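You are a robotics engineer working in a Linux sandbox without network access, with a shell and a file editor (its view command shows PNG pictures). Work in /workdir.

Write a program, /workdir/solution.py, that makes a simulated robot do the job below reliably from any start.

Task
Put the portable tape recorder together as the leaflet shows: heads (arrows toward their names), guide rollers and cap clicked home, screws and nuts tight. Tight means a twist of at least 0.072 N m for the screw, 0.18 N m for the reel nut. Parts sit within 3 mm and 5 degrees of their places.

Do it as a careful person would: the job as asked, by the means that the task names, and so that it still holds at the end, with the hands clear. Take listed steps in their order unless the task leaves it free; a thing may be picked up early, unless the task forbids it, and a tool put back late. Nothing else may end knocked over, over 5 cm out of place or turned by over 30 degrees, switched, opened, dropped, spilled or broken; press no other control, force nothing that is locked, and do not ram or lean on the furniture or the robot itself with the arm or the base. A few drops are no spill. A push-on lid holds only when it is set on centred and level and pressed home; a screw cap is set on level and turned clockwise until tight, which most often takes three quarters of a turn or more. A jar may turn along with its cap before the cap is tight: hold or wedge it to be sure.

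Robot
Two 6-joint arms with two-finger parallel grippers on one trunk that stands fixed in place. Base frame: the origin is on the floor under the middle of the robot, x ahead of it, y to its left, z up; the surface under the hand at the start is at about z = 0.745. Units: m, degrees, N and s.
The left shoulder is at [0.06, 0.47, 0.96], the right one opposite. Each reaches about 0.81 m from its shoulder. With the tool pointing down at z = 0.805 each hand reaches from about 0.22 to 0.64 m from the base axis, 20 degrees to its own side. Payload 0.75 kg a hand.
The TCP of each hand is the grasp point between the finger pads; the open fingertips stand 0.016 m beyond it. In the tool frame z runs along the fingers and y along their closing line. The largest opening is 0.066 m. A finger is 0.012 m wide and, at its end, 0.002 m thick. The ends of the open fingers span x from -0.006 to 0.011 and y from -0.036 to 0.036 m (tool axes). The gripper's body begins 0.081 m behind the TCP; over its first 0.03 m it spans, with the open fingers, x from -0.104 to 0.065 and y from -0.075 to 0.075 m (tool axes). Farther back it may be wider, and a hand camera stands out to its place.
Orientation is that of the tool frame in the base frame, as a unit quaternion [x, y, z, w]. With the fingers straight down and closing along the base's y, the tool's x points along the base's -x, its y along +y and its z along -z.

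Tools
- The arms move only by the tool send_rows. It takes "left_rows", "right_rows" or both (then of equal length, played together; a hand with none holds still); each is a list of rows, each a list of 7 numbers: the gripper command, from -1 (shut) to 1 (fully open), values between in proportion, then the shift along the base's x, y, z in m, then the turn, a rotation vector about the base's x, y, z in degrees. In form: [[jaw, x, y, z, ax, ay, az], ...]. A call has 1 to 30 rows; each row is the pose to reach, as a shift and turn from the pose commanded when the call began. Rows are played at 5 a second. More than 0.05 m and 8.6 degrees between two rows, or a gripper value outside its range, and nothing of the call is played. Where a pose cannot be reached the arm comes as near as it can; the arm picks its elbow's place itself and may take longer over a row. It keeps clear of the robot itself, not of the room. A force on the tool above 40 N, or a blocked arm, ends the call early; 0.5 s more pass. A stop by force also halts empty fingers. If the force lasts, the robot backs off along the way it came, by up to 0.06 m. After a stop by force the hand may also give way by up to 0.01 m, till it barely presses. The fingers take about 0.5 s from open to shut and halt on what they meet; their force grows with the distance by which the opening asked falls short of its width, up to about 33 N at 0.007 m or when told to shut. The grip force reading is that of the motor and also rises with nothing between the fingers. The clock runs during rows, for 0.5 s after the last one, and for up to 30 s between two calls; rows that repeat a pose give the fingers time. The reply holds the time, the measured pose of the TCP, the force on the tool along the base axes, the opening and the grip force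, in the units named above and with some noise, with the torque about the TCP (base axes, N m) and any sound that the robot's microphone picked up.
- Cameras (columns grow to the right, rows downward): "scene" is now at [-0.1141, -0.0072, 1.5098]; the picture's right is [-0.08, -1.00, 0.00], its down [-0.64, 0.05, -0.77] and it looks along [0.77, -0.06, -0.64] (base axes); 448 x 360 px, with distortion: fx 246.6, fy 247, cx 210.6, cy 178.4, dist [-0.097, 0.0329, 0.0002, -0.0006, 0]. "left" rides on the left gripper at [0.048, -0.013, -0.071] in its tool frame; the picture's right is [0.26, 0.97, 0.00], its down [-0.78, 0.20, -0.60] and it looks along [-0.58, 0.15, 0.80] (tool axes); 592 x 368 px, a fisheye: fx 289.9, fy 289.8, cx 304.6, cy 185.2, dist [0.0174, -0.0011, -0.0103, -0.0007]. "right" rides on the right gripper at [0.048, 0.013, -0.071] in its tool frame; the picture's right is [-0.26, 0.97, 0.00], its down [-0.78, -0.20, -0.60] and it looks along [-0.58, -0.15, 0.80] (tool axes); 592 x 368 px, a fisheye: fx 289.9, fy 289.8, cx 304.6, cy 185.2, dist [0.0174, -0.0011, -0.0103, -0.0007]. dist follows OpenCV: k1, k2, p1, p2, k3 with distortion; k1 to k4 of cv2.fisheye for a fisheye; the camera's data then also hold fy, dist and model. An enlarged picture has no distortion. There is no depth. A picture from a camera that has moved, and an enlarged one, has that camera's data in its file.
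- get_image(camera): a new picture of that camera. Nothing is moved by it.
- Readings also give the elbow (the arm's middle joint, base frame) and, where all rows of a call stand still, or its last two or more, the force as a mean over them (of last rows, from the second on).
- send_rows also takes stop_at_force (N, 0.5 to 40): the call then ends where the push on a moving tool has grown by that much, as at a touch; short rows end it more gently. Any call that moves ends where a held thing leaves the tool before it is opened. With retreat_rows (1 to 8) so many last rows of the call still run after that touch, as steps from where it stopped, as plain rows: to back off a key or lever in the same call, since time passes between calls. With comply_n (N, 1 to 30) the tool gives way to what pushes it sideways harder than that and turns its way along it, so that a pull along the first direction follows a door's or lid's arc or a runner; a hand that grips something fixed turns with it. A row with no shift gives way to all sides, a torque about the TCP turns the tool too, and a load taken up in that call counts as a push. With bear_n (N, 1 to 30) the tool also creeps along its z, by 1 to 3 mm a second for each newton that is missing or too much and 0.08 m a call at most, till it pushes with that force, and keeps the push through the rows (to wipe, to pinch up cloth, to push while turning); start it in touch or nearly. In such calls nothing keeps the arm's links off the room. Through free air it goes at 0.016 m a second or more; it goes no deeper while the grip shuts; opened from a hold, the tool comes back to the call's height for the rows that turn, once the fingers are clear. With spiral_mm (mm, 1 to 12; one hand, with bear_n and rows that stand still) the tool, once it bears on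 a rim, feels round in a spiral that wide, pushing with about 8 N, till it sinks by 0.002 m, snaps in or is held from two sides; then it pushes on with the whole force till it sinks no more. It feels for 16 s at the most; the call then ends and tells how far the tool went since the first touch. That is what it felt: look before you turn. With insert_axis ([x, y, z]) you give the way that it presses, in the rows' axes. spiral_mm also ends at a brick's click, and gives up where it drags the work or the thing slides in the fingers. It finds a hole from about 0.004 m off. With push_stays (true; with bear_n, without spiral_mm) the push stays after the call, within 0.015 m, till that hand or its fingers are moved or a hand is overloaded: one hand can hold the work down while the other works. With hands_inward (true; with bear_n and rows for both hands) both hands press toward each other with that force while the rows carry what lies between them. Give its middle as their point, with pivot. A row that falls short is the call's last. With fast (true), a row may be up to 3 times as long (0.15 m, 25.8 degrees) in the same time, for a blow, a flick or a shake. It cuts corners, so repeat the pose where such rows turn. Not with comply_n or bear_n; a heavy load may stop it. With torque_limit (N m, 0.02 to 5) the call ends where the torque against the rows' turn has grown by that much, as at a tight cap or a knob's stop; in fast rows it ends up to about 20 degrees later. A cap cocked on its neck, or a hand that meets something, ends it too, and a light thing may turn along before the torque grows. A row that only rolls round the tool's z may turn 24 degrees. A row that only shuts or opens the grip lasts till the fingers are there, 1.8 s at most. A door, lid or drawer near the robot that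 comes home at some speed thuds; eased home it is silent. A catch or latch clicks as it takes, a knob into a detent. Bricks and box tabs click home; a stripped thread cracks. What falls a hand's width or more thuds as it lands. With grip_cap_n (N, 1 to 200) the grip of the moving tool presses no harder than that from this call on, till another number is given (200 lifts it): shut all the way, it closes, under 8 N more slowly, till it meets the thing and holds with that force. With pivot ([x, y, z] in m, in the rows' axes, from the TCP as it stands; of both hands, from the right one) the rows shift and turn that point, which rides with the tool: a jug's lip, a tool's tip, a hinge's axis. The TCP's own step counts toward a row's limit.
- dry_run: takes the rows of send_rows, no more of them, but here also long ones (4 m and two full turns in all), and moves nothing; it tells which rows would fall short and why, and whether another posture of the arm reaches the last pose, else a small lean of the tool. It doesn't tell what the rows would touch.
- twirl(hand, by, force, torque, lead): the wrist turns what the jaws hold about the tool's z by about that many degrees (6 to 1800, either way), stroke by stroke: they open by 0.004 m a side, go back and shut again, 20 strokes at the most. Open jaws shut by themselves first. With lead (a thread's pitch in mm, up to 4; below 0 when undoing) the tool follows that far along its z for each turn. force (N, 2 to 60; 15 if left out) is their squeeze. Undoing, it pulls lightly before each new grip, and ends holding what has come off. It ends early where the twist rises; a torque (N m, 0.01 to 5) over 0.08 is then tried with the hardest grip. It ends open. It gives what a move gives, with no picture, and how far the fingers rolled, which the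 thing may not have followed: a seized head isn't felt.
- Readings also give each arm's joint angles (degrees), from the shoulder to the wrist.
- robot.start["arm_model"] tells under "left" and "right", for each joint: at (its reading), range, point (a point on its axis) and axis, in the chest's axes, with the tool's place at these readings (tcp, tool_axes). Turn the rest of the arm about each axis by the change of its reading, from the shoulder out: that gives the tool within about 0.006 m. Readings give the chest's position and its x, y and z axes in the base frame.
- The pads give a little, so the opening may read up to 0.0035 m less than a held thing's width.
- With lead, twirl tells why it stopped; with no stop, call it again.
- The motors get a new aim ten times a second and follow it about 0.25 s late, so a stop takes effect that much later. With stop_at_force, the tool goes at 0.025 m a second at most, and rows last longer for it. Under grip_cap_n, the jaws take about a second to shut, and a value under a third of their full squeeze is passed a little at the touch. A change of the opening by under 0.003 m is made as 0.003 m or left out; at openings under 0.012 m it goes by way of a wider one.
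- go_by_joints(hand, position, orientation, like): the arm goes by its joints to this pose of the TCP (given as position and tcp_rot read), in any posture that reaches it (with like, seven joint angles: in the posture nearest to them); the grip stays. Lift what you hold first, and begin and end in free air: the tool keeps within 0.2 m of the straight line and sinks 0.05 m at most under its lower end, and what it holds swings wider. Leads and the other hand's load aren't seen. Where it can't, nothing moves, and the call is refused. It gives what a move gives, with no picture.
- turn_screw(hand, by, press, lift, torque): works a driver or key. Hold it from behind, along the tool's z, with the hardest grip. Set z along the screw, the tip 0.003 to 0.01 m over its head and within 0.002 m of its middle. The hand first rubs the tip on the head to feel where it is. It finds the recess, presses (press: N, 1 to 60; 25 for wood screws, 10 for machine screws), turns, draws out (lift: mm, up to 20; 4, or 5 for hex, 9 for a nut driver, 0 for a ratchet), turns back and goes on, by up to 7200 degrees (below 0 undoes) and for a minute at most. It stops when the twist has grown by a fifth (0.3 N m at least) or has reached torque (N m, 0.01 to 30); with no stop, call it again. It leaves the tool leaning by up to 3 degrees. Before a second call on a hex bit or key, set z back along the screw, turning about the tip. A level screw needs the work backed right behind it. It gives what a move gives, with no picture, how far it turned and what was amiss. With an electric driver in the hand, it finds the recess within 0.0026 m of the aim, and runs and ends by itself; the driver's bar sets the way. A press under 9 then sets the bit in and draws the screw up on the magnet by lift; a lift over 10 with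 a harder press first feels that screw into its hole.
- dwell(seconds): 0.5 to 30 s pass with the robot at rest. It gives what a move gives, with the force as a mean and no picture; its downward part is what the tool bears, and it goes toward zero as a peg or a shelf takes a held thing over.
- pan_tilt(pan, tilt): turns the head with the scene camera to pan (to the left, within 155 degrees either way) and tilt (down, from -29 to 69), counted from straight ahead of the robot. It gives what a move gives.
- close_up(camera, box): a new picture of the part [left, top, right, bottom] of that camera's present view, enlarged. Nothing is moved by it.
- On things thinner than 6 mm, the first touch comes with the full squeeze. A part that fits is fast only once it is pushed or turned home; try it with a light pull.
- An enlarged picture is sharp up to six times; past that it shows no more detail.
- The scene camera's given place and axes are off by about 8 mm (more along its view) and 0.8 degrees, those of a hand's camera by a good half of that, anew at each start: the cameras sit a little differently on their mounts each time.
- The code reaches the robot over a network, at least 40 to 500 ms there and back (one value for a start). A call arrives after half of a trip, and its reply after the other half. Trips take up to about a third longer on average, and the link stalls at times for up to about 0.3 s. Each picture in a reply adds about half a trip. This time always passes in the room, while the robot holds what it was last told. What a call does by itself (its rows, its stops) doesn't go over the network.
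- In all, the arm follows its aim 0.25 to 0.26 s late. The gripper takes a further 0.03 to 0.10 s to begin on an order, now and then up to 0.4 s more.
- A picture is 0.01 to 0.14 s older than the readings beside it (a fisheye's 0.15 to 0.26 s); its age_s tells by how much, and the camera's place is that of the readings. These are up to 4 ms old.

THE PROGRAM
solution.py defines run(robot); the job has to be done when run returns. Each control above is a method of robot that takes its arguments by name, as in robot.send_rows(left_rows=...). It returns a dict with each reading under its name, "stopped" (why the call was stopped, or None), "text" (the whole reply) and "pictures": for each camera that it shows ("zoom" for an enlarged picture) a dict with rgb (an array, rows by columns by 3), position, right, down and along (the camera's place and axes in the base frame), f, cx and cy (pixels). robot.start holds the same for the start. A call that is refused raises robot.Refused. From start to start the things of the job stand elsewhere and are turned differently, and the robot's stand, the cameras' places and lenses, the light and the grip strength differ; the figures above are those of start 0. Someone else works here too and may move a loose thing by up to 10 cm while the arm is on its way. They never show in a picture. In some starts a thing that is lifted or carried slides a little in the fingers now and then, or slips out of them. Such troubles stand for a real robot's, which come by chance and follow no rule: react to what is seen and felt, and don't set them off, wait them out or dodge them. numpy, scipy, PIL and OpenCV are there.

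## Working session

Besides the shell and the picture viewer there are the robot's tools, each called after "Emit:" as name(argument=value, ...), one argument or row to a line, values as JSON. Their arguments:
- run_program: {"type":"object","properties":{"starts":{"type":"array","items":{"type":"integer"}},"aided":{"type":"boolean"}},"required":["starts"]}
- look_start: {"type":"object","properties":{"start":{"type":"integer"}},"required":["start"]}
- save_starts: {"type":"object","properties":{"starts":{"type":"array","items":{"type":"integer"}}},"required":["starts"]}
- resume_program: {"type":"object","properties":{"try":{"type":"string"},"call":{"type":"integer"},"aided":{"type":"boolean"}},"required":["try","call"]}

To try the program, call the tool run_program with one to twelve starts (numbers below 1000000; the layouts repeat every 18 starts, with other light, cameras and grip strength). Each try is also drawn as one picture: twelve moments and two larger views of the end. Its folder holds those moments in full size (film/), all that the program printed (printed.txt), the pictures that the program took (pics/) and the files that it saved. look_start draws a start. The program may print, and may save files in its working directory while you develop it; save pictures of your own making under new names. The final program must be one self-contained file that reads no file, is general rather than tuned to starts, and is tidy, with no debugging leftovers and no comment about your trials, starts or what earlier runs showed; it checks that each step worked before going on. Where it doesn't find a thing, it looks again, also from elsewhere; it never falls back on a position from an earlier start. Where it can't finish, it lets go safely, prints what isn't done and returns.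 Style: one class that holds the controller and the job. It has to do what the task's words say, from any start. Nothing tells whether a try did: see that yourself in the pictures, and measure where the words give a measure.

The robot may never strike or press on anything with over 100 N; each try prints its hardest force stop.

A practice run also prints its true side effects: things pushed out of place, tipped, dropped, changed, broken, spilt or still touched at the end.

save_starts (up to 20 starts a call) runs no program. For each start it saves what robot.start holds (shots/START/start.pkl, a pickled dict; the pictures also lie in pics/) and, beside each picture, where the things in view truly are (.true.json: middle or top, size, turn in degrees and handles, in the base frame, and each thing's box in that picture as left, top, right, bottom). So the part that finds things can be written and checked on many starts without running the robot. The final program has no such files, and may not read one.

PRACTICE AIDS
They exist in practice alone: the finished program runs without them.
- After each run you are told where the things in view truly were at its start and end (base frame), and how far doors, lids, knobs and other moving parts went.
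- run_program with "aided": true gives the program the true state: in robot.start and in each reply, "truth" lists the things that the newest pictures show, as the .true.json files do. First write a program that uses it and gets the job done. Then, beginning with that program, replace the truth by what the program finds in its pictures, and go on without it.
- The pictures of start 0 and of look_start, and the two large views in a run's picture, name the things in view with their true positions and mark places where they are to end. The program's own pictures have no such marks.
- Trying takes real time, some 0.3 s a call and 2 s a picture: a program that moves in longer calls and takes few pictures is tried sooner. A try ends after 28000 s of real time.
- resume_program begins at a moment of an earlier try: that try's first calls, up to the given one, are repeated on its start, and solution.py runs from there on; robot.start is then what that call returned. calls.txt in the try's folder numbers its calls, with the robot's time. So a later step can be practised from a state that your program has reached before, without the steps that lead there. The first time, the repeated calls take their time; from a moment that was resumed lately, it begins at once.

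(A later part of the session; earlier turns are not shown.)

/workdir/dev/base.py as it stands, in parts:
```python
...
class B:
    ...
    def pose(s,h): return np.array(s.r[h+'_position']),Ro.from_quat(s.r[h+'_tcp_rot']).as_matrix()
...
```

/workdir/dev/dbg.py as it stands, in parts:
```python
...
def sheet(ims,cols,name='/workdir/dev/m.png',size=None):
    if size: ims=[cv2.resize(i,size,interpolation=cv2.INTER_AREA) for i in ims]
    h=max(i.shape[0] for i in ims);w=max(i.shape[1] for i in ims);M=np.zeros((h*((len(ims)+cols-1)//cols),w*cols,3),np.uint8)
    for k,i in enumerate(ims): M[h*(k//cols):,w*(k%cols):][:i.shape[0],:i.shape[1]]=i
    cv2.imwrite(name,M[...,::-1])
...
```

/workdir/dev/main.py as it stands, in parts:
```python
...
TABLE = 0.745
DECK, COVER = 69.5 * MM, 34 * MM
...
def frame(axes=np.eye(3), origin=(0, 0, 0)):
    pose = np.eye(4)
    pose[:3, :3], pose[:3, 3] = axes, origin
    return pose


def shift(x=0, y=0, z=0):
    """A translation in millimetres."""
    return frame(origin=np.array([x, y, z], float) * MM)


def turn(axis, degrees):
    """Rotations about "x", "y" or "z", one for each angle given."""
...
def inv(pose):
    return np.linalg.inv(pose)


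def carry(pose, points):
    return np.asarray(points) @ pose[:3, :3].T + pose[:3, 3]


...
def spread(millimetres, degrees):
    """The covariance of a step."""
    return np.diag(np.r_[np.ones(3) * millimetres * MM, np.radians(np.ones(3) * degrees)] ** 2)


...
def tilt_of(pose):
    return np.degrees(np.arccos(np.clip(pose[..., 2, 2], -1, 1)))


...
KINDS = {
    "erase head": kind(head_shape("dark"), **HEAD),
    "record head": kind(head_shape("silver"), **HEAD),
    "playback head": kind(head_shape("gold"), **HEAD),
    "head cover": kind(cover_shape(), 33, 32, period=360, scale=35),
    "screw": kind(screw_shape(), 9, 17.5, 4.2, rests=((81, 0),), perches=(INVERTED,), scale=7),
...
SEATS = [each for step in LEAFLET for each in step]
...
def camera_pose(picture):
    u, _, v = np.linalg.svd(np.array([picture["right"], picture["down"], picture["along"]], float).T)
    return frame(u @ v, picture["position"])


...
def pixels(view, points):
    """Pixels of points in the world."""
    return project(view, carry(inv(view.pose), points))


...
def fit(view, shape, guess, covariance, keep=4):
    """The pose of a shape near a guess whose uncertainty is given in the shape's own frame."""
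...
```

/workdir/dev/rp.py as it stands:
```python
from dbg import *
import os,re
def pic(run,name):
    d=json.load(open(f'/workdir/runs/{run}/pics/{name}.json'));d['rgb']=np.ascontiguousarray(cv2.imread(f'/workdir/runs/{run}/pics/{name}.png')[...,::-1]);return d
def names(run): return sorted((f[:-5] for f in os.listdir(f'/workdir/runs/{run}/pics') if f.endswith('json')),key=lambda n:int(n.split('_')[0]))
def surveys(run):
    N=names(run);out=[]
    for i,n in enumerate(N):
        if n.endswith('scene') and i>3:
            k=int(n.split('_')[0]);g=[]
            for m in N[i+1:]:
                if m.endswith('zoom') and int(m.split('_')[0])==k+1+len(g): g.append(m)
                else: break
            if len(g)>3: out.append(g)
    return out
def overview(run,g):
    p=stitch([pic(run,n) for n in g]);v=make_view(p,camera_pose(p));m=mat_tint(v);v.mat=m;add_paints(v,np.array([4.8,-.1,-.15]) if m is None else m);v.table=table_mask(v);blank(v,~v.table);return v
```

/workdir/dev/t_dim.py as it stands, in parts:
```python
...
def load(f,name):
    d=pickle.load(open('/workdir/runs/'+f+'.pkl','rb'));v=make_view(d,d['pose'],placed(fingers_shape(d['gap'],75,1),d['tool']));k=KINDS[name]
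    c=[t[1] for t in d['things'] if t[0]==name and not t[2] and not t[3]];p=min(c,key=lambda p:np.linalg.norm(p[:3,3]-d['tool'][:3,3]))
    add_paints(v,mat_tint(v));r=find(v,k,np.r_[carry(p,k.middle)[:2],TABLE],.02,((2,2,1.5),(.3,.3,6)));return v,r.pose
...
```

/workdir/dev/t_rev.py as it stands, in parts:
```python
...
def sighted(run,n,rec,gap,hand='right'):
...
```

Emit:
run_program(
  starts=[300,301,302,303,304,305,306,307,308,309,310,311],
)

```text
start 300: the program ran to its end; ended at 2746 s after 1821 calls; force stops 0; side effects: none; picture: runs/040_start300/film.png
truly, at the start (base frame, m): portable tape recorder middle [0.578, -0.031, 0.798], turned -77.0 degrees; head cover middle [0.396, -0.124, 0.762], turned -83.0 degrees; reel table middle [0.428, 0.201, 0.752], turned 4.0 degrees; empty reel middle [0.724, 0.251, 0.75], turned 135.0 degrees; reel table middle [0.319, -0.313, 0.752], turned 57.0 degrees; empty reel middle [0.636, -0.323, 0.75], turned 78.0 degrees; capstan sleeve middle [0.527, -0.38, 0.755], turned -68.0 degrees; pinch roller middle [0.445, -0.293, 0.753], turned -102.0 degrees; erase head middle [0.301, 0.146, 0.754], turned -102.0 degrees; record head middle [0.398, 0.074, 0.754], turned -66.0 degrees; playback head middle [0.404, 0.353, 0.754], turned 134.0 degrees; screw middle [0.603, 0.244, 0.748], turned -84.0 degrees; guide roller middle [0.559, 0.255, 0.754], turned -107.0 degrees; guide roller middle [0.39, -0.327, 0.754], turned 2.0 degrees; roller cap middle [0.391, 0.007, 0.751], turned 116.0 degrees; reel nut middle [0.36, 0.221, 0.752], turned 3.0 degrees
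truly, at the end (base frame, m): portable tape recorder middle [0.578, -0.031, 0.798], turned -77.0 degrees; head cover middle [0.521, -0.026, 0.832], turned -78.0 degrees; reel table middle [0.608, 0.049, 0.822], turned 78.0 degrees; empty reel middle [0.608, 0.05, 0.834], turned 148.0 degrees; reel table middle [0.64, -0.091, 0.822], turned -178.0 degrees; empty reel middle [0.64, -0.091, 0.834], turned -177.0 degrees; capstan sleeve middle [0.546, -0.125, 0.825], turned 27.0 degrees; pinch roller middle [0.523, -0.131, 0.823], turned -139.0 degrees; erase head middle [0.513, 0.008, 0.829], turned -77.0 degrees; record head middle [0.521, -0.026, 0.829], turned -78.0 degrees; playback head middle [0.528, -0.059, 0.829], turned -78.0 degrees; screw middle [0.535, -0.088, 0.843], turned -95.0 degrees; guide roller middle [0.506, 0.082, 0.824], turned -160.0 degrees; guide roller middle [0.562, -0.164, 0.824], turned -62.0 degrees; roller cap middle [0.523, -0.131, 0.837], turned 90.0 degrees; reel nut middle [0.608, 0.05, 0.847], turned -84.0 degrees
reel table: the reel table is not where it was

start 301: the program ran to its end; ended at 2679 s after 1756 calls; force stops 0; side effects: none; picture: runs/040_start301/film.png
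truly, at the start (base frame, m): portable tape recorder middle [0.52, 0.019, 0.798], turned -93.0 degrees; head cover middle [0.36, -0.083, 0.762], turned -96.0 degrees; reel table middle [0.391, 0.345, 0.752], turned -135.0 degrees; empty reel middle [0.534, 0.311, 0.75], turned 44.0 degrees; reel table middle [0.365, -0.292, 0.752], turned 42.0 degrees; empty reel middle [0.519, -0.236, 0.75], turned 98.0 degrees; capstan sleeve middle [0.297, -0.189, 0.755], turned 177.0 degrees; pinch roller middle [0.226, -0.352, 0.753], turned -175.0 degrees; erase head middle [0.303, 0.171, 0.754], turned -168.0 degrees; record head middle [0.3, 0.012, 0.754], turned 172.0 degrees; playback head middle [0.418, 0.216, 0.754], turned 2.0 degrees; screw middle [0.363, 0.022, 0.748], turned -111.0 degrees; screw middle [0.399, -0.185, 0.748], turned -108.0 degrees; guide roller middle [0.254, 0.288, 0.754], turned -131.0 degrees; guide roller middle [0.293, -0.321, 0.754], turned 38.0 degrees; roller cap middle [0.297, 0.065, 0.751], turned -54.0 degrees
truly, at the end (base frame, m): portable tape recorder middle [0.52, 0.019, 0.798], turned -93.0 degrees; head cover middle [0.468, 0.04, 0.832], turned -93.0 degrees; reel table middle [0.571, 0.088, 0.822], turned -69.0 degrees; empty reel middle [0.571, 0.089, 0.834], turned 139.0 degrees; reel table middle [0.565, -0.055, 0.822], turned 119.0 degrees; empty reel middle [0.564, -0.055, 0.834], turned 90.0 degrees; capstan sleeve middle [0.465, -0.064, 0.825], turned -82.0 degrees; pinch roller middle [0.441, -0.062, 0.823], turned -29.0 degrees; erase head middle [0.468, 0.073, 0.829], turned -93.0 degrees; record head middle [0.467, 0.039, 0.829], turned -93.0 degrees; playback head middle [0.465, 0.005, 0.829], turned -93.0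 degrees; screw middle [0.47, 0.103, 0.843], turned 31.0 degrees; screw middle [0.464, -0.025, 0.843], turned -174.0 degrees; guide roller middle [0.482, 0.147, 0.824], turned 166.0 degrees; guide roller middle [0.47, -0.105, 0.824], turned 135.0 degrees; roller cap middle [0.441, -0.063, 0.837], turned -66.0 degrees

start 302: the program ran to its end; ended at 2801 s after 1822 calls; force stops 0; side effects: none; picture: runs/040_start302/film.png
truly, at the start (base frame, m): portable tape recorder middle [0.58, 0.069, 0.798], turned -93.0 degrees; head cover middle [0.422, 0.006, 0.762], turned -88.0 degrees; reel table middle [0.35, 0.343, 0.752], turned 0.0 degrees; empty reel middle [0.645, 0.42, 0.75], turned -89.0 degrees; reel table middle [0.536, -0.231, 0.752], turned 159.0 degrees; empty reel middle [0.687, -0.254, 0.75], turned -49.0 degrees; capstan sleeve middle [0.312, -0.251, 0.755], turned 118.0 degrees; pinch roller middle [0.461, -0.266, 0.753], turned 125.0 degrees; erase head middle [0.313, 0.175, 0.759], turned 177.0 degrees; record head middle [0.503, 0.315, 0.754], turned -163.0 degrees; playback head middle [0.465, 0.402, 0.754], turned -57.0 degrees; screw middle [0.409, 0.16, 0.748], turned -162.0 degrees; screw middle [0.504, 0.399, 0.748], turned 173.0 degrees; guide roller middle [0.416, 0.116, 0.754], turned 152.0 degrees; guide roller middle [0.403, -0.199, 0.754], turned 58.0 degrees; roller cap middle [0.385, 0.264, 0.751], turned 111.0 degrees
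truly, at the end (base frame, m): portable tape recorder middle [0.58, 0.069, 0.798], turned -93.0 degrees; head cover middle [0.527, 0.09, 0.832], turned -94.0 degrees; reel table middle [0.632, 0.139, 0.822], turned 67.0 degrees; empty reel middle [0.631, 0.139, 0.834], turned -66.0 degrees; reel table middle [0.623, -0.005, 0.822], turned -104.0 degrees; empty reel middle [0.623, -0.006, 0.834], turned 5.0 degrees; capstan sleeve middle [0.523, -0.012, 0.825], turned -176.0 degrees; pinch roller middle [0.499, -0.011, 0.823], turned -169.0 degrees; erase head middle [0.528, 0.125, 0.829], turned -93.0 degrees; record head middle [0.526, 0.091, 0.829], turned -93.0 degrees; playback head middle [0.524, 0.057, 0.829], turned -94.0 degrees; screw middle [0.523, 0.027, 0.843], turned -86.0 degrees; screw middle [0.53, 0.155, 0.843], turned 76.0 degrees; guide roller middle [0.543, 0.198, 0.824], turned 172.0 degrees; guide roller middle [0.528, -0.054, 0.824], turned -5.0 degrees; roller cap middle [0.499, -0.011, 0.837], turned 178.0 degrees

start 303: the program ran to its end; ended at 2269 s after 1635 calls; force stops 0; side effects: none; picture: runs/040_start303/film.png
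truly, at the start (base frame, m): portable tape recorder middle [0.529, 0.069, 0.798], turned -91.0 degrees; head cover middle [0.354, 0.112, 0.762], turned 102.0 degrees; reel table middle [0.288, 0.439, 0.752], turned -109.0 degrees; empty reel middle [0.589, 0.384, 0.75], turned -79.0 degrees; reel table middle [0.409, -0.218, 0.752], turned 178.0 degrees; empty reel middle [0.606, -0.199, 0.75], turned -11.0 degrees; capstan sleeve middle [0.249, -0.102, 0.755], turned -26.0 degrees; pinch roller middle [0.476, -0.165, 0.753], turned 30.0 degrees; erase head middle [0.37, 0.359, 0.754], turned 20.0 degrees; record head middle [0.476, 0.274, 0.754], turned -158.0 degrees; playback head middle [0.262, 0.137, 0.758], turned 168.0 degrees; screw middle [0.364, -0.059, 0.749], turned -4.0 degrees; screw middle [0.355, -0.143, 0.748], turned 174.0 degrees; guide roller middle [0.297, 0.341, 0.754], turned 38.0 degrees; guide roller middle [0.285, -0.268, 0.754], turned -50.0 degrees; roller cap middle [0.479, -0.116, 0.751], turned 57.0 degrees
truly, at the end (base frame, m): portable tape recorder middle [0.528, 0.069, 0.798], turned -91.0 degrees; head cover middle [0.474, 0.089, 0.832], turned -91.0 degrees; reel table middle [0.577, 0.141, 0.822], turned -19.0 degrees; empty reel middle [0.577, 0.141, 0.834], turned -90.0 degrees; reel table middle [0.576, -0.003, 0.822], turned -92.0 degrees; empty reel middle [0.575, -0.004, 0.834], turned -21.0 degrees; capstan sleeve middle [0.476, -0.015, 0.825], turned -149.0 degrees; pinch roller middle [0.452, -0.015, 0.823], turned -1.0 degrees; erase head middle [0.475, 0.122, 0.829], turned -90.0 degrees; record head middle [0.474, 0.088, 0.829], turned -91.0 degrees; playback head middle [0.474, 0.054, 0.829], turned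 -91.0 degrees; screw middle [0.475, 0.152, 0.843], turned 44.0 degrees; screw middle [0.473, 0.024, 0.843], turned 162.0 degrees; guide roller middle [0.485, 0.196, 0.824], turned -2.0 degrees; guide roller middle [0.482, -0.056, 0.824], turned 52.0 degrees; roller cap middle [0.452, -0.015, 0.837], turned 46.0 degrees

start 304: the program ran to its end; ended at 2392 s after 1670 calls; force stops 0; side effects: none; picture: runs/040_start304/film.png
truly, at the start (base frame, m): portable tape recorder middle [0.51, -0.068, 0.798], turned -90.0 degrees; head cover middle [0.35, -0.161, 0.762], turned -100.0 degrees; reel table middle [0.409, 0.287, 0.752], turned -106.0 degrees; empty reel middle [0.566, 0.212, 0.75], turned -79.0 degrees; reel table middle [0.374, -0.349, 0.752], turned 84.0 degrees; empty reel middle [0.509, -0.322, 0.75], turned -91.0 degrees; capstan sleeve middle [0.44, -0.411, 0.755], turned -25.0 degrees; pinch roller middle [0.289, -0.356, 0.753], turned 156.0 degrees; erase head middle [0.456, 0.135, 0.754], turned 95.0 degrees; record head middle [0.412, 0.15, 0.754], turned 0.0 degrees; playback head middle [0.331, 0.271, 0.754], turned 175.0 degrees; screw middle [0.312, -0.281, 0.749], turned -4.0 degrees; screw middle [0.338, 0.015, 0.748], turned 132.0 degrees; guide roller middle [0.342, -0.028, 0.754], turned 99.0 degrees; guide roller middle [0.371, -0.284, 0.754], turned -109.0 degrees; roller cap middle [0.258, 0.243, 0.751], turned -174.0 degrees
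truly, at the end (base frame, m): portable tape recorder middle [0.51, -0.068, 0.798], turned -90.0 degrees; head cover middle [0.456, -0.051, 0.832], turned -90.0 degrees; reel table middle [0.556, 0.004, 0.822], turned 179.0 degrees; empty reel middle [0.556, 0.004, 0.834], turned -26.0 degrees; reel table middle [0.558, -0.14, 0.822], turned -161.0 degrees; empty reel middle [0.557, -0.14, 0.834], turned -171.0 degrees; capstan sleeve middle [0.459, -0.154, 0.825], turned 155.0 degrees; pinch roller middle [0.435, -0.153, 0.823], turned -45.0 degrees; erase head middle [0.455, -0.016, 0.829], turned -90.0 degrees; record head middle [0.455, -0.05, 0.829], turned -90.0 degrees; playback head middle [0.455, -0.084, 0.829], turned -90.0 degrees; screw middle [0.455, -0.114, 0.843], turned -31.0 degrees; screw middle [0.455, 0.014, 0.843], turned -170.0 degrees; guide roller middle [0.464, 0.058, 0.824], turned 56.0 degrees; guide roller middle [0.466, -0.194, 0.824], turned -131.0 degrees; roller cap middle [0.435, -0.154, 0.837], turned 137.0 degrees

start 305: the program ran to its end; ended at 2983 s after 1811 calls; force stops 0; side effects: none; picture: runs/040_start305/film.png
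truly, at the start (base frame, m): portable tape recorder middle [0.531, -0.011, 0.798], turned -93.0 degrees; head cover middle [0.365, -0.098, 0.762], turned -88.0 degrees; reel table middle [0.414, 0.296, 0.752], turned -62.0 degrees; empty reel middle [0.621, 0.308, 0.75], turned -87.0 degrees; reel table middle [0.385, -0.295, 0.752], turned -80.0 degrees; empty reel middle [0.524, -0.269, 0.75], turned -77.0 degrees; capstan sleeve middle [0.632, -0.327, 0.755], turned -126.0 degrees; pinch roller middle [0.358, -0.22, 0.753], turned 119.0 degrees; erase head middle [0.481, 0.221, 0.754], turned -166.0 degrees; record head middle [0.579, 0.188, 0.754], turned 58.0 degrees; playback head middle [0.289, 0.263, 0.754], turned 96.0 degrees; screw middle [0.382, 0.122, 0.749], turned -152.0 degrees; screw middle [0.364, 0.174, 0.748], turned -164.0 degrees; guide roller middle [0.372, 0.071, 0.754], turned 53.0 degrees; guide roller middle [0.632, -0.243, 0.754], turned -69.0 degrees; roller cap middle [0.244, 0.145, 0.751], turned 145.0 degrees
truly, at the end (base frame, m): portable tape recorder middle [0.531, -0.011, 0.798], turned -93.0 degrees; head cover middle [0.478, 0.009, 0.832], turned -93.0 degrees; reel table middle [0.582, 0.059, 0.822], turned 4.0 degrees; empty reel middle [0.583, 0.059, 0.834], turned -110.0 degrees; reel table middle [0.575, -0.085, 0.822], turned 23.0 degrees; empty reel middle [0.575, -0.086, 0.834], turned -69.0 degrees; capstan sleeve middle [0.475, -0.093, 0.825], turned 1.0 degrees; pinch roller middle [0.451, -0.092, 0.823], turned 55.0 degrees; erase head middle [0.479, 0.044, 0.829], turned -93.0 degrees; record head middle [0.478, 0.01, 0.829], turned -93.0 degrees; playback head middle [0.476, -0.024, 0.829], turned -93.0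 degrees; screw middle [0.474, -0.054, 0.843], turned -60.0 degrees; screw middle [0.481, 0.074, 0.843], turned -162.0 degrees; guide roller middle [0.493, 0.117, 0.824], turned -18.0 degrees; guide roller middle [0.48, -0.134, 0.824], turned 9.0 degrees; roller cap middle [0.451, -0.092, 0.837], turned 31.0 degrees

start 306: the program ran to its end; ended at 2836 s after 1892 calls; force stops 0; side effects: none; picture: runs/040_start306/film.png
truly, at the start (base frame, m): portable tape recorder middle [0.585, -0.114, 0.798], turned -91.0 degrees; head cover middle [0.429, -0.203, 0.762], turned -88.0 degrees; reel table middle [0.457, 0.185, 0.752], turned 179.0 degrees; empty reel middle [0.664, 0.161, 0.75], turned -64.0 degrees; reel table middle [0.496, -0.374, 0.752], turned -73.0 degrees; empty reel middle [0.632, -0.369, 0.75], turned 117.0 degrees; capstan sleeve middle [0.314, -0.44, 0.755], turned 68.0 degrees; pinch roller middle [0.343, -0.355, 0.753], turned 30.0 degrees; erase head middle [0.371, 0.275, 0.754], turned -96.0 degrees; record head middle [0.52, 0.16, 0.754], turned 148.0 degrees; playback head middle [0.435, 0.069, 0.754], turned -12.0 degrees; screw middle [0.378, 0.183, 0.748], turned 62.0 degrees; screw middle [0.407, -0.083, 0.748], turned 180.0 degrees; guide roller middle [0.405, 0.015, 0.754], turned 158.0 degrees; guide roller middle [0.427, -0.348, 0.754], turned -58.0 degrees; roller cap middle [0.391, 0.066, 0.751], turned 137.0 degrees
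truly, at the end (base frame, m): portable tape recorder middle [0.585, -0.114, 0.798], turned -91.0 degrees; head cover middle [0.531, -0.095, 0.832], turned -92.0 degrees; reel table middle [0.631, -0.187, 0.822], turned -128.0 degrees; empty reel middle [0.63, -0.187, 0.834], turned -121.0 degrees; reel table middle [0.634, -0.043, 0.822], turned -154.0 degrees; empty reel middle [0.634, -0.043, 0.834], turned 100.0 degrees; capstan sleeve middle [0.531, -0.198, 0.825], turned -53.0 degrees; pinch roller middle [0.507, -0.197, 0.823], turned 140.0 degrees; erase head middle [0.531, -0.061, 0.829], turned -92.0 degrees; record head middle [0.531, -0.095, 0.829], turned -92.0 degrees; playback head middle [0.53, -0.129, 0.829], turned -92.0 degrees; screw middle [0.532, -0.031, 0.843], turned 63.0 degrees; screw middle [0.529, -0.159, 0.843], turned -110.0 degrees; guide roller middle [0.543, 0.013, 0.824], turned 118.0 degrees; guide roller middle [0.537, -0.239, 0.824], turned -97.0 degrees; roller cap middle [0.507, -0.197, 0.837], turned 166.0 degrees

start 307: the program ran to its end; ended at 2628 s after 1878 calls; force stops 0; side effects: none; picture: runs/040_start307/film.png
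truly, at the start (base frame, m): portable tape recorder middle [0.547, 0.007, 0.798], turned -87.0 degrees; head cover middle [0.412, -0.23, 0.762], turned 168.0 degrees; reel table middle [0.411, 0.405, 0.752], turned 76.0 degrees; empty reel middle [0.565, 0.324, 0.75], turned 12.0 degrees; reel table middle [0.541, -0.206, 0.752], turned -150.0 degrees; empty reel middle [0.676, -0.302, 0.75], turned -98.0 degrees; capstan sleeve middle [0.319, -0.301, 0.755], turned -53.0 degrees; pinch roller middle [0.383, -0.325, 0.753], turned -74.0 degrees; erase head middle [0.483, 0.193, 0.754], turned 15.0 degrees; record head middle [0.34, 0.29, 0.754], turned 77.0 degrees; playback head middle [0.357, 0.34, 0.754], turned 113.0 degrees; screw middle [0.453, 0.334, 0.748], turned 4.0 degrees; screw middle [0.341, 0.126, 0.748], turned -107.0 degrees; guide roller middle [0.393, 0.116, 0.754], turned 151.0 degrees; guide roller middle [0.61, -0.191, 0.754], turned 69.0 degrees; roller cap middle [0.394, 0.208, 0.751], turned 76.0 degrees
truly, at the end (base frame, m): portable tape recorder middle [0.547, 0.007, 0.798], turned -87.0 degrees; head cover middle [0.492, 0.021, 0.832], turned -87.0 degrees; reel table middle [0.59, 0.082, 0.822], turned 129.0 degrees; empty reel middle [0.591, 0.082, 0.834], turned -58.0 degrees; reel table middle [0.599, -0.062, 0.822], turned 164.0 degrees; empty reel middle [0.598, -0.062, 0.834], turned -20.0 degrees; capstan sleeve middle [0.5, -0.081, 0.825], turned -119.0 degrees; pinch roller middle [0.476, -0.082, 0.823], turned 10.0 degrees; erase head middle [0.489, 0.056, 0.829], turned -87.0 degrees; record head middle [0.491, 0.022, 0.829], turned -87.0 degrees; playback head middle [0.493, -0.012, 0.829], turned -87.0 degrees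; screw middle [0.488, 0.086, 0.843], turned 159.0 degrees; screw middle [0.495, -0.042, 0.843], turned -108.0 degrees; guide roller middle [0.495, 0.13, 0.824], turned 89.0 degrees; guide roller middle [0.51, -0.121, 0.824], turned 70.0 degrees; roller cap middle [0.476, -0.082, 0.837], turned 172.0 degrees
roller cap: the roller cap is not where it was
empty reel: stopped in row 4 (left hand): the held thing left the tool; the commanded pose is now the measured one

start 308: the program ran to its end; ended at 2465 s after 1748 calls; force stops 0; side effects: none; picture: runs/040_start308/film.png
truly, at the start (base frame, m): portable tape recorder middle [0.514, -0.05, 0.798], turned -90.0 degrees; head cover middle [0.358, -0.173, 0.762], turned -92.0 degrees; reel table middle [0.482, 0.183, 0.752], turned 44.0 degrees; empty reel middle [0.636, 0.228, 0.75], turned -152.0 degrees; reel table middle [0.282, -0.384, 0.752], turned -173.0 degrees; empty reel middle [0.552, -0.285, 0.75], turned -4.0 degrees; capstan sleeve middle [0.61, -0.378, 0.755], turned 66.0 degrees; pinch roller middle [0.421, -0.38, 0.753], turned 92.0 degrees; erase head middle [0.279, -0.03, 0.754], turned -80.0 degrees; record head middle [0.383, 0.179, 0.754], turned 34.0 degrees; playback head middle [0.363, -0.02, 0.754], turned 38.0 degrees; screw middle [0.333, -0.06, 0.748], turned 86.0 degrees; screw middle [0.266, 0.232, 0.749], turned 41.0 degrees; guide roller middle [0.364, 0.075, 0.754], turned -112.0 degrees; guide roller middle [0.383, -0.291, 0.754], turned 160.0 degrees; roller cap middle [0.438, 0.252, 0.751], turned -80.0 degrees
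truly, at the end (base frame, m): portable tape recorder middle [0.514, -0.05, 0.798], turned -90.0 degrees; head cover middle [0.46, -0.033, 0.832], turned -91.0 degrees; reel table middle [0.562, 0.021, 0.822], turned 95.0 degrees; empty reel middle [0.562, 0.022, 0.834], turned 170.0 degrees; reel table middle [0.562, -0.123, 0.822], turned -83.0 degrees; empty reel middle [0.562, -0.122, 0.834], turned 30.0 degrees; capstan sleeve middle [0.463, -0.135, 0.825], turned -156.0 degrees; pinch roller middle [0.439, -0.135, 0.823], turned -168.0 degrees; erase head middle [0.46, 0.002, 0.829], turned -90.0 degrees; record head middle [0.46, -0.032, 0.829], turned -91.0 degrees; playback head middle [0.46, -0.066, 0.829], turned -90.0 degrees; screw middle [0.46, 0.032, 0.843], turned 61.0 degrees; screw middle [0.46, -0.096, 0.843], turned -53.0 degrees; guide roller middle [0.47, 0.076, 0.824], turned -139.0 degrees; guide roller middle [0.47, -0.176, 0.824], turned 90.0 degrees; roller cap middle [0.439, -0.135, 0.837], turned 21.0 degrees

start 309: the program ran to its end; ended at 2425 s after 1588 calls; force stops 0; side effects: none; picture: runs/040_start309/film.png
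truly, at the start (base frame, m): portable tape recorder middle [0.54, -0.064, 0.798], turned -81.0 degrees; head cover middle [0.352, -0.135, 0.762], turned -88.0 degrees; reel table middle [0.298, 0.276, 0.752], turned 22.0 degrees; empty reel middle [0.569, 0.286, 0.75], turned -170.0 degrees; reel table middle [0.438, -0.37, 0.752], turned 110.0 degrees; empty reel middle [0.573, -0.343, 0.75], turned -79.0 degrees; capstan sleeve middle [0.319, -0.297, 0.755], turned 143.0 degrees; pinch roller middle [0.452, -0.298, 0.753], turned 30.0 degrees; erase head middle [0.446, 0.317, 0.754], turned -68.0 degrees; record head middle [0.381, 0.134, 0.754], turned 155.0 degrees; playback head middle [0.274, 0.196, 0.754], turned 132.0 degrees; screw middle [0.344, 0.12, 0.748], turned -67.0 degrees; screw middle [0.311, -0.373, 0.749], turned -17.0 degrees; guide roller middle [0.343, 0.2, 0.754], turned -24.0 degrees; guide roller middle [0.351, -0.38, 0.754], turned 100.0 degrees; roller cap middle [0.402, 0.357, 0.751], turned -77.0 degrees
truly, at the end (base frame, m): portable tape recorder middle [0.54, -0.064, 0.798], turned -81.0 degrees; head cover middle [0.484, -0.054, 0.832], turned -81.0 degrees; reel table middle [0.576, 0.014, 0.822], turned 150.0 degrees; empty reel middle [0.576, 0.014, 0.834], turned 113.0 degrees; reel table middle [0.598, -0.129, 0.822], turned -172.0 degrees; empty reel middle [0.598, -0.128, 0.834], turned 18.0 degrees; capstan sleeve middle [0.502, -0.156, 0.825], turned 111.0 degrees; pinch roller middle [0.478, -0.159, 0.823], turned 69.0 degrees; erase head middle [0.479, -0.021, 0.829], turned -82.0 degrees; record head middle [0.484, -0.055, 0.83], turned -82.0 degrees; playback head middle [0.489, -0.088, 0.829], turned -82.0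 degrees; screw middle [0.474, 0.009, 0.843], turned 40.0 degrees; screw middle [0.493, -0.118, 0.843], turned -85.0 degrees; guide roller middle [0.477, 0.054, 0.824], turned 34.0 degrees; guide roller middle [0.515, -0.196, 0.824], turned 7.0 degrees; roller cap middle [0.478, -0.16, 0.837], turned 92.0 degrees

start 310: the program ran to its end; ended at 4264 s after 2355 calls; force stops 0; side effects: none; picture: runs/040_start310/film.png
truly, at the start (base frame, m): portable tape recorder middle [0.644, -0.066, 0.798], turned 75.0 degrees; head cover middle [0.453, -0.207, 0.762], turned -88.0 degrees; reel table middle [0.562, 0.247, 0.752], turned 114.0 degrees; empty reel middle [0.717, 0.219, 0.75], turned 85.0 degrees; reel table middle [0.549, -0.4, 0.752], turned 109.0 degrees; empty reel middle [0.697, -0.355, 0.75], turned 35.0 degrees; capstan sleeve middle [0.376, -0.42, 0.755], turned 152.0 degrees; pinch roller middle [0.453, -0.323, 0.753], turned 15.0 degrees; erase head middle [0.458, 0.038, 0.754], turned 47.0 degrees; record head middle [0.351, -0.063, 0.754], turned 45.0 degrees; playback head middle [0.482, 0.222, 0.754], turned 88.0 degrees; screw middle [0.418, 0.252, 0.748], turned 167.0 degrees; screw middle [0.42, -0.411, 0.748], turned -108.0 degrees; guide roller middle [0.583, 0.325, 0.754], turned 110.0 degrees; guide roller middle [0.572, -0.308, 0.754], turned 85.0 degrees; roller cap middle [0.456, -0.098, 0.751], turned -36.0 degrees
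truly, at the end (base frame, m): portable tape recorder middle [0.535, -0.044, 0.798], turned 88.0 degrees; head cover middle [0.588, -0.064, 0.832], turned 88.0 degrees; reel table middle [0.491, 0.031, 0.822], turned 62.0 degrees; empty reel middle [0.491, 0.031, 0.834], turned 86.0 degrees; reel table middle [0.485, -0.113, 0.822], turned -165.0 degrees; empty reel middle [0.485, -0.113, 0.834], turned 148.0 degrees; capstan sleeve middle [0.591, 0.039, 0.825], turned 125.0 degrees; pinch roller middle [0.615, 0.038, 0.823], turned 118.0 degrees; erase head middle [0.588, -0.098, 0.829], turned 88.0 degrees; record head middle [0.589, -0.064, 0.829], turned 89.0 degrees; screw middle [0.586, -0.128, 0.843], turned -115.0 degrees; screw middle [0.592, 0.0, 0.843], turned -99.0 degrees; guide roller middle [0.575, -0.171, 0.824], turned 41.0 degrees; guide roller middle [0.585, 0.081, 0.824], turned -98.0 degrees; reel nut middle [0.485, -0.113, 0.847], turned -133.0 degrees; reel nut middle [0.491, 0.03, 0.853], turned 70.0 degrees
Not done: reel nut

start 311: the program ran to its end; ended at 2334 s after 1686 calls; force stops 0; side effects: none; picture: runs/040_start311/film.png
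truly, at the start (base frame, m): portable tape recorder middle [0.514, 0.05, 0.798], turned -90.0 degrees; head cover middle [0.36, -0.007, 0.762], turned -89.0 degrees; reel table middle [0.393, 0.314, 0.752], turned 175.0 degrees; empty reel middle [0.681, 0.363, 0.75], turned -66.0 degrees; reel table middle [0.356, -0.251, 0.752], turned 171.0 degrees; empty reel middle [0.549, -0.207, 0.75], turned 145.0 degrees; capstan sleeve middle [0.342, -0.138, 0.755], turned 36.0 degrees; pinch roller middle [0.43, -0.186, 0.753], turned 171.0 degrees; erase head middle [0.328, 0.106, 0.754], turned -154.0 degrees; record head middle [0.515, 0.281, 0.754], turned 165.0 degrees; playback head middle [0.427, 0.46, 0.754], turned -93.0 degrees; screw middle [0.351, -0.105, 0.748], turned -116.0 degrees; screw middle [0.298, 0.059, 0.748], turned -85.0 degrees; guide roller middle [0.493, 0.45, 0.754], turned 150.0 degrees; guide roller middle [0.263, -0.29, 0.754], turned -76.0 degrees; roller cap middle [0.245, -0.04, 0.751], turned 43.0 degrees
truly, at the end (base frame, m): portable tape recorder middle [0.515, 0.05, 0.798], turned -90.0 degrees; head cover middle [0.46, 0.067, 0.832], turned -91.0 degrees; reel table middle [0.563, 0.122, 0.822], turned -104.0 degrees; empty reel middle [0.562, 0.122, 0.834], turned -99.0 degrees; reel table middle [0.562, -0.022, 0.822], turned -85.0 degrees; empty reel middle [0.562, -0.022, 0.834], turned -177.0 degrees; capstan sleeve middle [0.463, -0.035, 0.825], turned 97.0 degrees; pinch roller middle [0.439, -0.035, 0.823], turned 131.0 degrees; erase head middle [0.46, 0.102, 0.829], turned -91.0 degrees; record head middle [0.46, 0.068, 0.829], turned -90.0 degrees; playback head middle [0.46, 0.034, 0.829], turned -90.0 degrees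; screw middle [0.46, 0.004, 0.843], turned -163.0 degrees; screw middle [0.46, 0.132, 0.843], turned 36.0 degrees; guide roller middle [0.47, 0.176, 0.824], turned 65.0 degrees; guide roller middle [0.47, -0.076, 0.824], turned 36.0 degrees; roller cap middle [0.439, -0.035, 0.837], turned -76.0 degrees
```

```bash
cd /workdir; cmp solution.py runs/040_start311/solution.py && echo same; for s in $(seq 300 311); do echo "$s: $(cat runs/040_start$s/printed.txt | tr '\n' '|')"; done; python3 - <<'EOF'
import cv2,numpy as np
ims=[]
for s in range(300,312):
    im=cv2.imread(f'/workdir/runs/040_start{s}/film.png');c=im[660:900,60:580].copy();c=cv2.resize(c,None,fx=1.25,fy=1.25,interpolation=cv2.INTER_CUBIC);cv2.putText(c,str(s),(5,25),0,.9,(255,255,255),2);ims.append(c)
cv2.imwrite('/workdir/dev/m.png',np.vstack([np.hstack(ims[i:i+3]) for i in range(0,12,3)]))
EOF
tail -30 runs/040_start310/calls.txt | tr '\n' ';'
```

```text
same
300: reel table: the reel table is not where it was|
301: 
302: 
303: 
304: 
305: 
306: 
307: roller cap: the roller cap is not where it was|empty reel: stopped in row 4 (left hand): the held thing left the tool; the commanded pose is now the measured one|
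308: 
309: 
310: Not done: reel nut|
311: 
2326 4185.8 s send_rows;2327 4187.0 s send_rows;2328 4188.3 s send_rows;2329 4189.5 s send_rows;2330 4197.9 s send_rows;2331 4199.5 s send_rows;2332 4204.8 s send_rows;2333 4206.0 s send_rows;2334 4216.8 s send_rows;2335 4218.4 s send_rows;2336 4223.7 s send_rows;2337 4224.9 s send_rows;2338 4225.4 s close_up;2339 4227.2 s send_rows;2340 4228.5 s send_rows;2341 4238.8 s send_rows;2342 4240.0 s go_by_joints;2343 4244.8 s send_rows;2344 4246.0 s send_rows;2345 4247.2 s send_rows;2346 4249.1 s send_rows;2347 4250.3 s go_by_joints;2348 4251.9 s send_rows;2349 4253.8 s send_rows;2350 4255.0 s send_rows;2351 4255.5 s close_up;2352 4257.3 s send_rows;2353 4259.3 s send_rows;2354 4260.9 s send_rows;2355 4264.0 s go_by_joints;
```

View /workdir/dev/m.png

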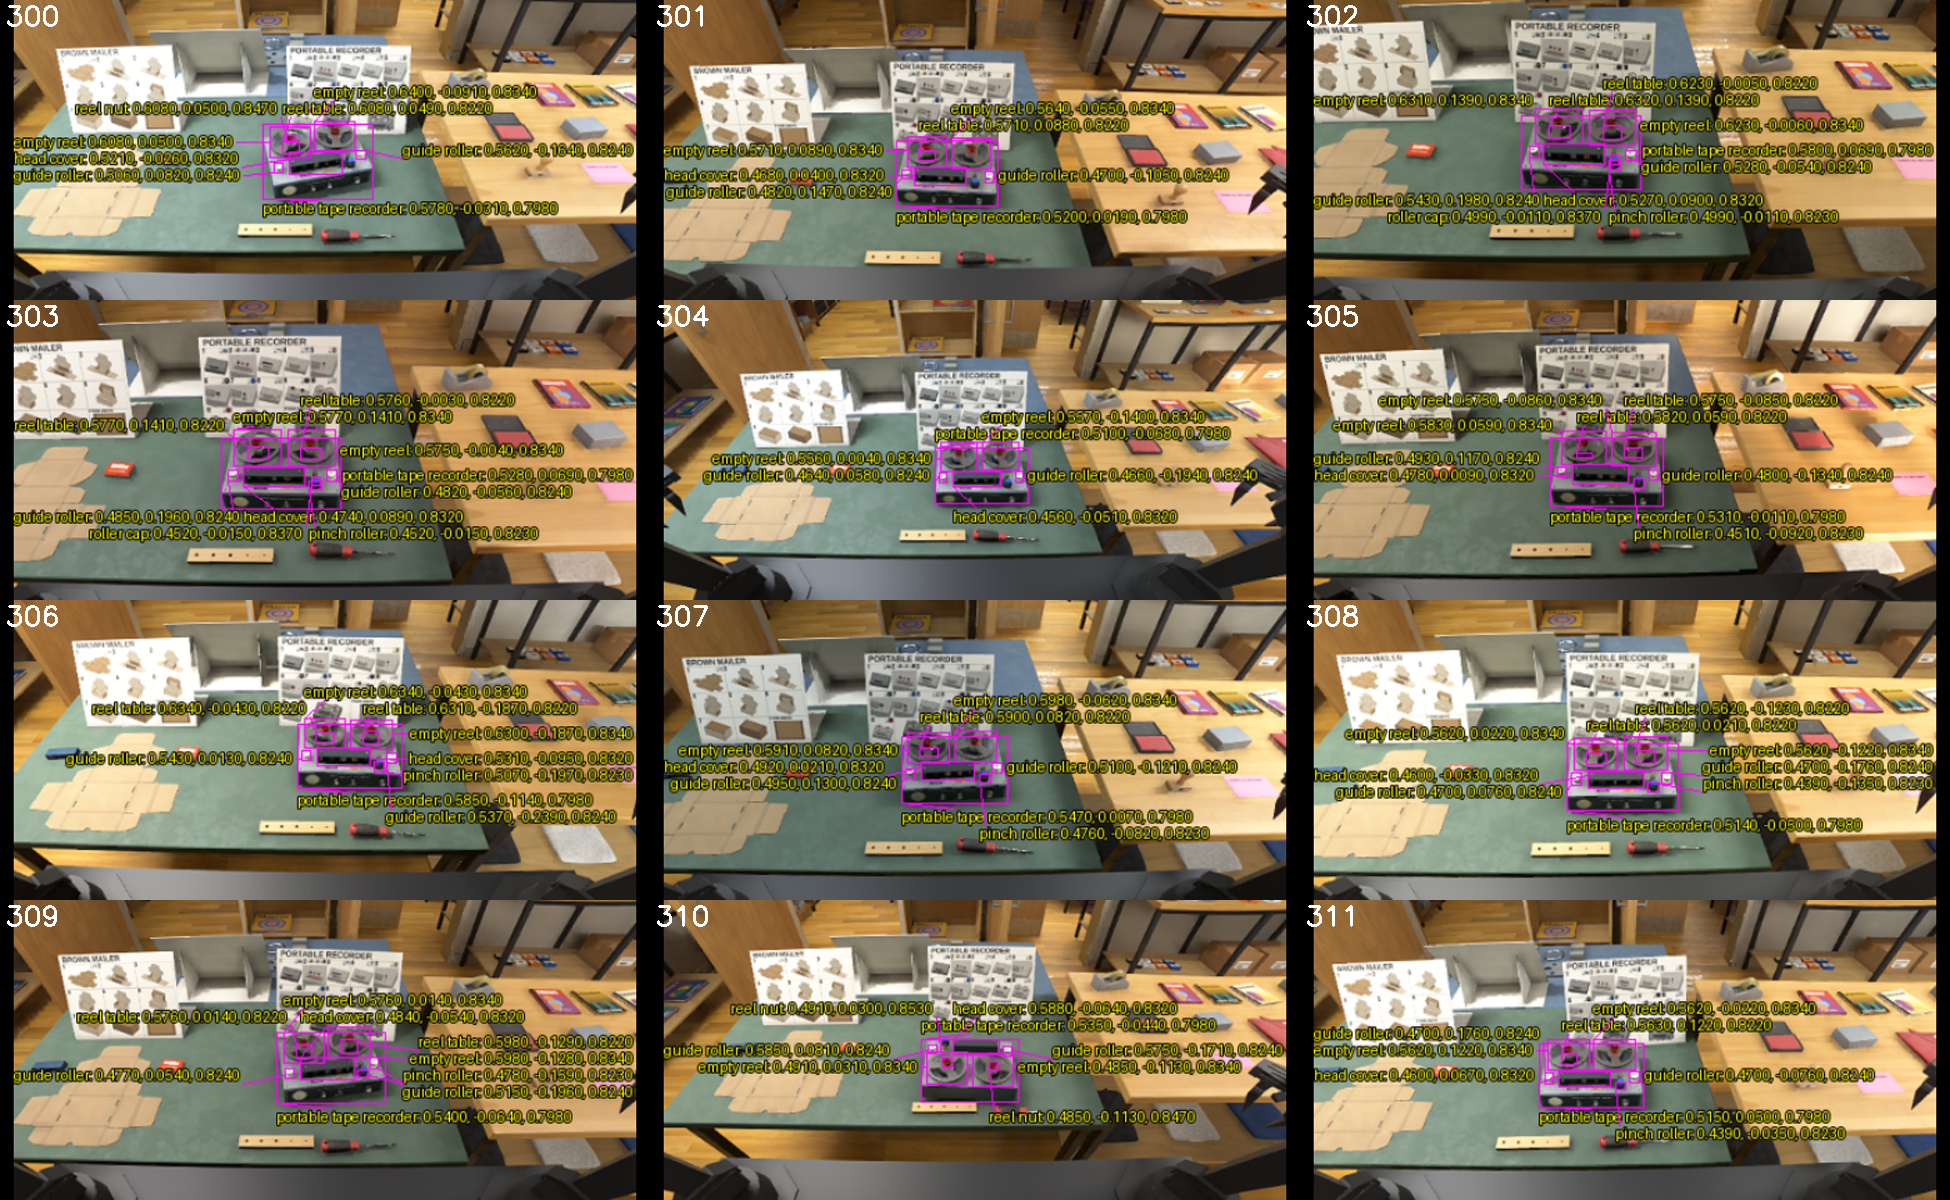

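```bash
cd /workdir/dev; cat > t_nuts.py <<'EOF'
from t_rev import *
R={300:(.578,-.031,-77),301:(.52,.019,-93),302:(.58,.069,-93),303:(.528,.069,-91),304:(.51,-.068,-90),305:(.531,-.011,-93),306:(.585,-.114,-91),307:(.547,.007,-87),308:(.514,-.05,-90),309:(.54,-.064,-81),310:(.535,-.044,88),311:(.515,.05,-90)}
ims=[]
for s in map(int,sys.argv[2:]):
    run=f'040_start{s}';x,y,a=R[s];rec=frame(origin=(x,y,TABLE+DECK))@turn('z',a)@shift(y=6)
    Z=[n for n in names(run) if n.endswith('zoom')][-40:];C={n:camera_pose(json.load(open(f'/workdir/runs/{run}/pics/{n}.json'))) for n in Z}
    for seat in SEATS[15:]:
        at=(rec@seat.pose)[:3,3];near=[n for n in Z if np.linalg.norm(carry(inv(C[n]),at)-(0,0,.115))<.05]
        n=near[-1];v,sc=sighted(run,n.split('_')[0],rec,35.5);im=(np.sqrt(v.rgb/255)*255).astype(np.uint8);raw=im.copy()
        part=KINDS['reel nut'];d=spread((.7,.7,4),(2,2,5));f=fit(v,part.shape,rec@seat.pose@shift(z=2.5),d,6);P=inv(rec@seat.pose)@f.pose
        print(s,n,'rec %.2f nut %.2f height %.1f tilt %.1f'%(sc,f.score,P[2,3]*1e3,tilt_of(P)),flush=True)
        u=np.int32(pixels(v,at+(0,0,.008)).clip(100,490));c=cv2.resize(raw[u[1]-100:u[1]+100,u[0]-100:u[0]+100],(300,300),interpolation=cv2.INTER_CUBIC);cv2.putText(c,f'{s} h={P[2,3]*1e3:.1f}',(5,22),0,.7,(255,255,0),2);ims.append(c)
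sheet(ims,6,sys.argv[1])
EOF
export OMP_NUM_THREADS=1; timeout 400 python3 t_nuts.py /tmp/a.png 300 301 302 303 304 305 > /tmp/a.txt 2>&1 & timeout 400 python3 t_nuts.py /tmp/b.png 306 307 308 309 310 311 > /tmp/b.txt 2>&1; wait; cat /tmp/a.txt /tmp/b.txt; python3 -c "
import cv2,numpy as np;cv2.imwrite('/workdir/dev/m.png',np.vstack([cv2.imread('/tmp/a.png'),cv2.imread('/tmp/b.png')]))"
```

```text
300 1695_zoom rec 0.41 nut 0.36 height 12.4 tilt 0.5
300 1885_zoom rec 0.38 nut 0.48 height 11.3 tilt 0.6
301 1674_zoom rec 0.39 nut 0.37 height -3.2 tilt 2.7
301 1820_zoom rec 0.34 nut 0.26 height 1.9 tilt 2.1
302 1658_zoom rec 0.41 nut 0.34 height -7.2 tilt 2.0
302 1885_zoom rec 0.32 nut 0.41 height -11.9 tilt 3.1
303 1509_zoom rec 0.49 nut 0.50 height -3.5 tilt 3.8
303 1695_zoom rec 0.46 nut 0.26 height 15.3 tilt 0.9
304 1624_zoom rec 0.39 nut 0.54 height 5.2 tilt 7.4
304 1732_zoom rec 0.44 nut 0.69 height 1.2 tilt 4.7
305 1749_zoom rec 0.32 nut 0.56 height -2.9 tilt 1.1
305 1876_zoom rec 0.30 nut 0.34 height 17.9 tilt 1.8
306 1816_zoom rec 0.37 nut 0.37 height -3.8 tilt 1.8
306 1958_zoom rec 0.35 nut 0.21 height 8.3 tilt 1.1
307 1768_zoom rec 0.37 nut 0.42 height -15.9 tilt 1.8
307 1931_zoom rec 0.38 nut 0.31 height 11.6 tilt 3.2
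308 1688_zoom rec 0.35 nut 0.36 height -0.3 tilt 1.6
308 1811_zoom rec 0.43 nut 0.54 height -3.5 tilt 4.3
309 1522_zoom rec 0.29 nut 0.47 height 4.8 tilt 2.3
309 1651_zoom rec 0.30 nut 0.64 height 2.0 tilt 4.0
310 2426_zoom rec 0.59 nut 0.67 height -6.0 tilt 0.7
310 2340_zoom rec 0.32 nut 0.81 height 19.4 tilt 2.0
311 1577_zoom rec 0.40 nut 0.55 height 6.6 tilt 4.6
311 1748_zoom rec 0.37 nut 0.44 height 7.4 tilt 3.0
```

```bash
cd /workdir; cmp solution.py dev/main_040.py && echo same; grep -n "PATIENCE" solution.py; wc -l solution.py; ls
```

```text
same
1223:PATIENCE = 4200  # s
2321:        while (seat := self.next_seat()) and mishaps[id(seat)] < 8 and self.reply["time_s"] < PATIENCE:
2340 solution.py
dev
pics
runs
shots
solution.py
start0
```

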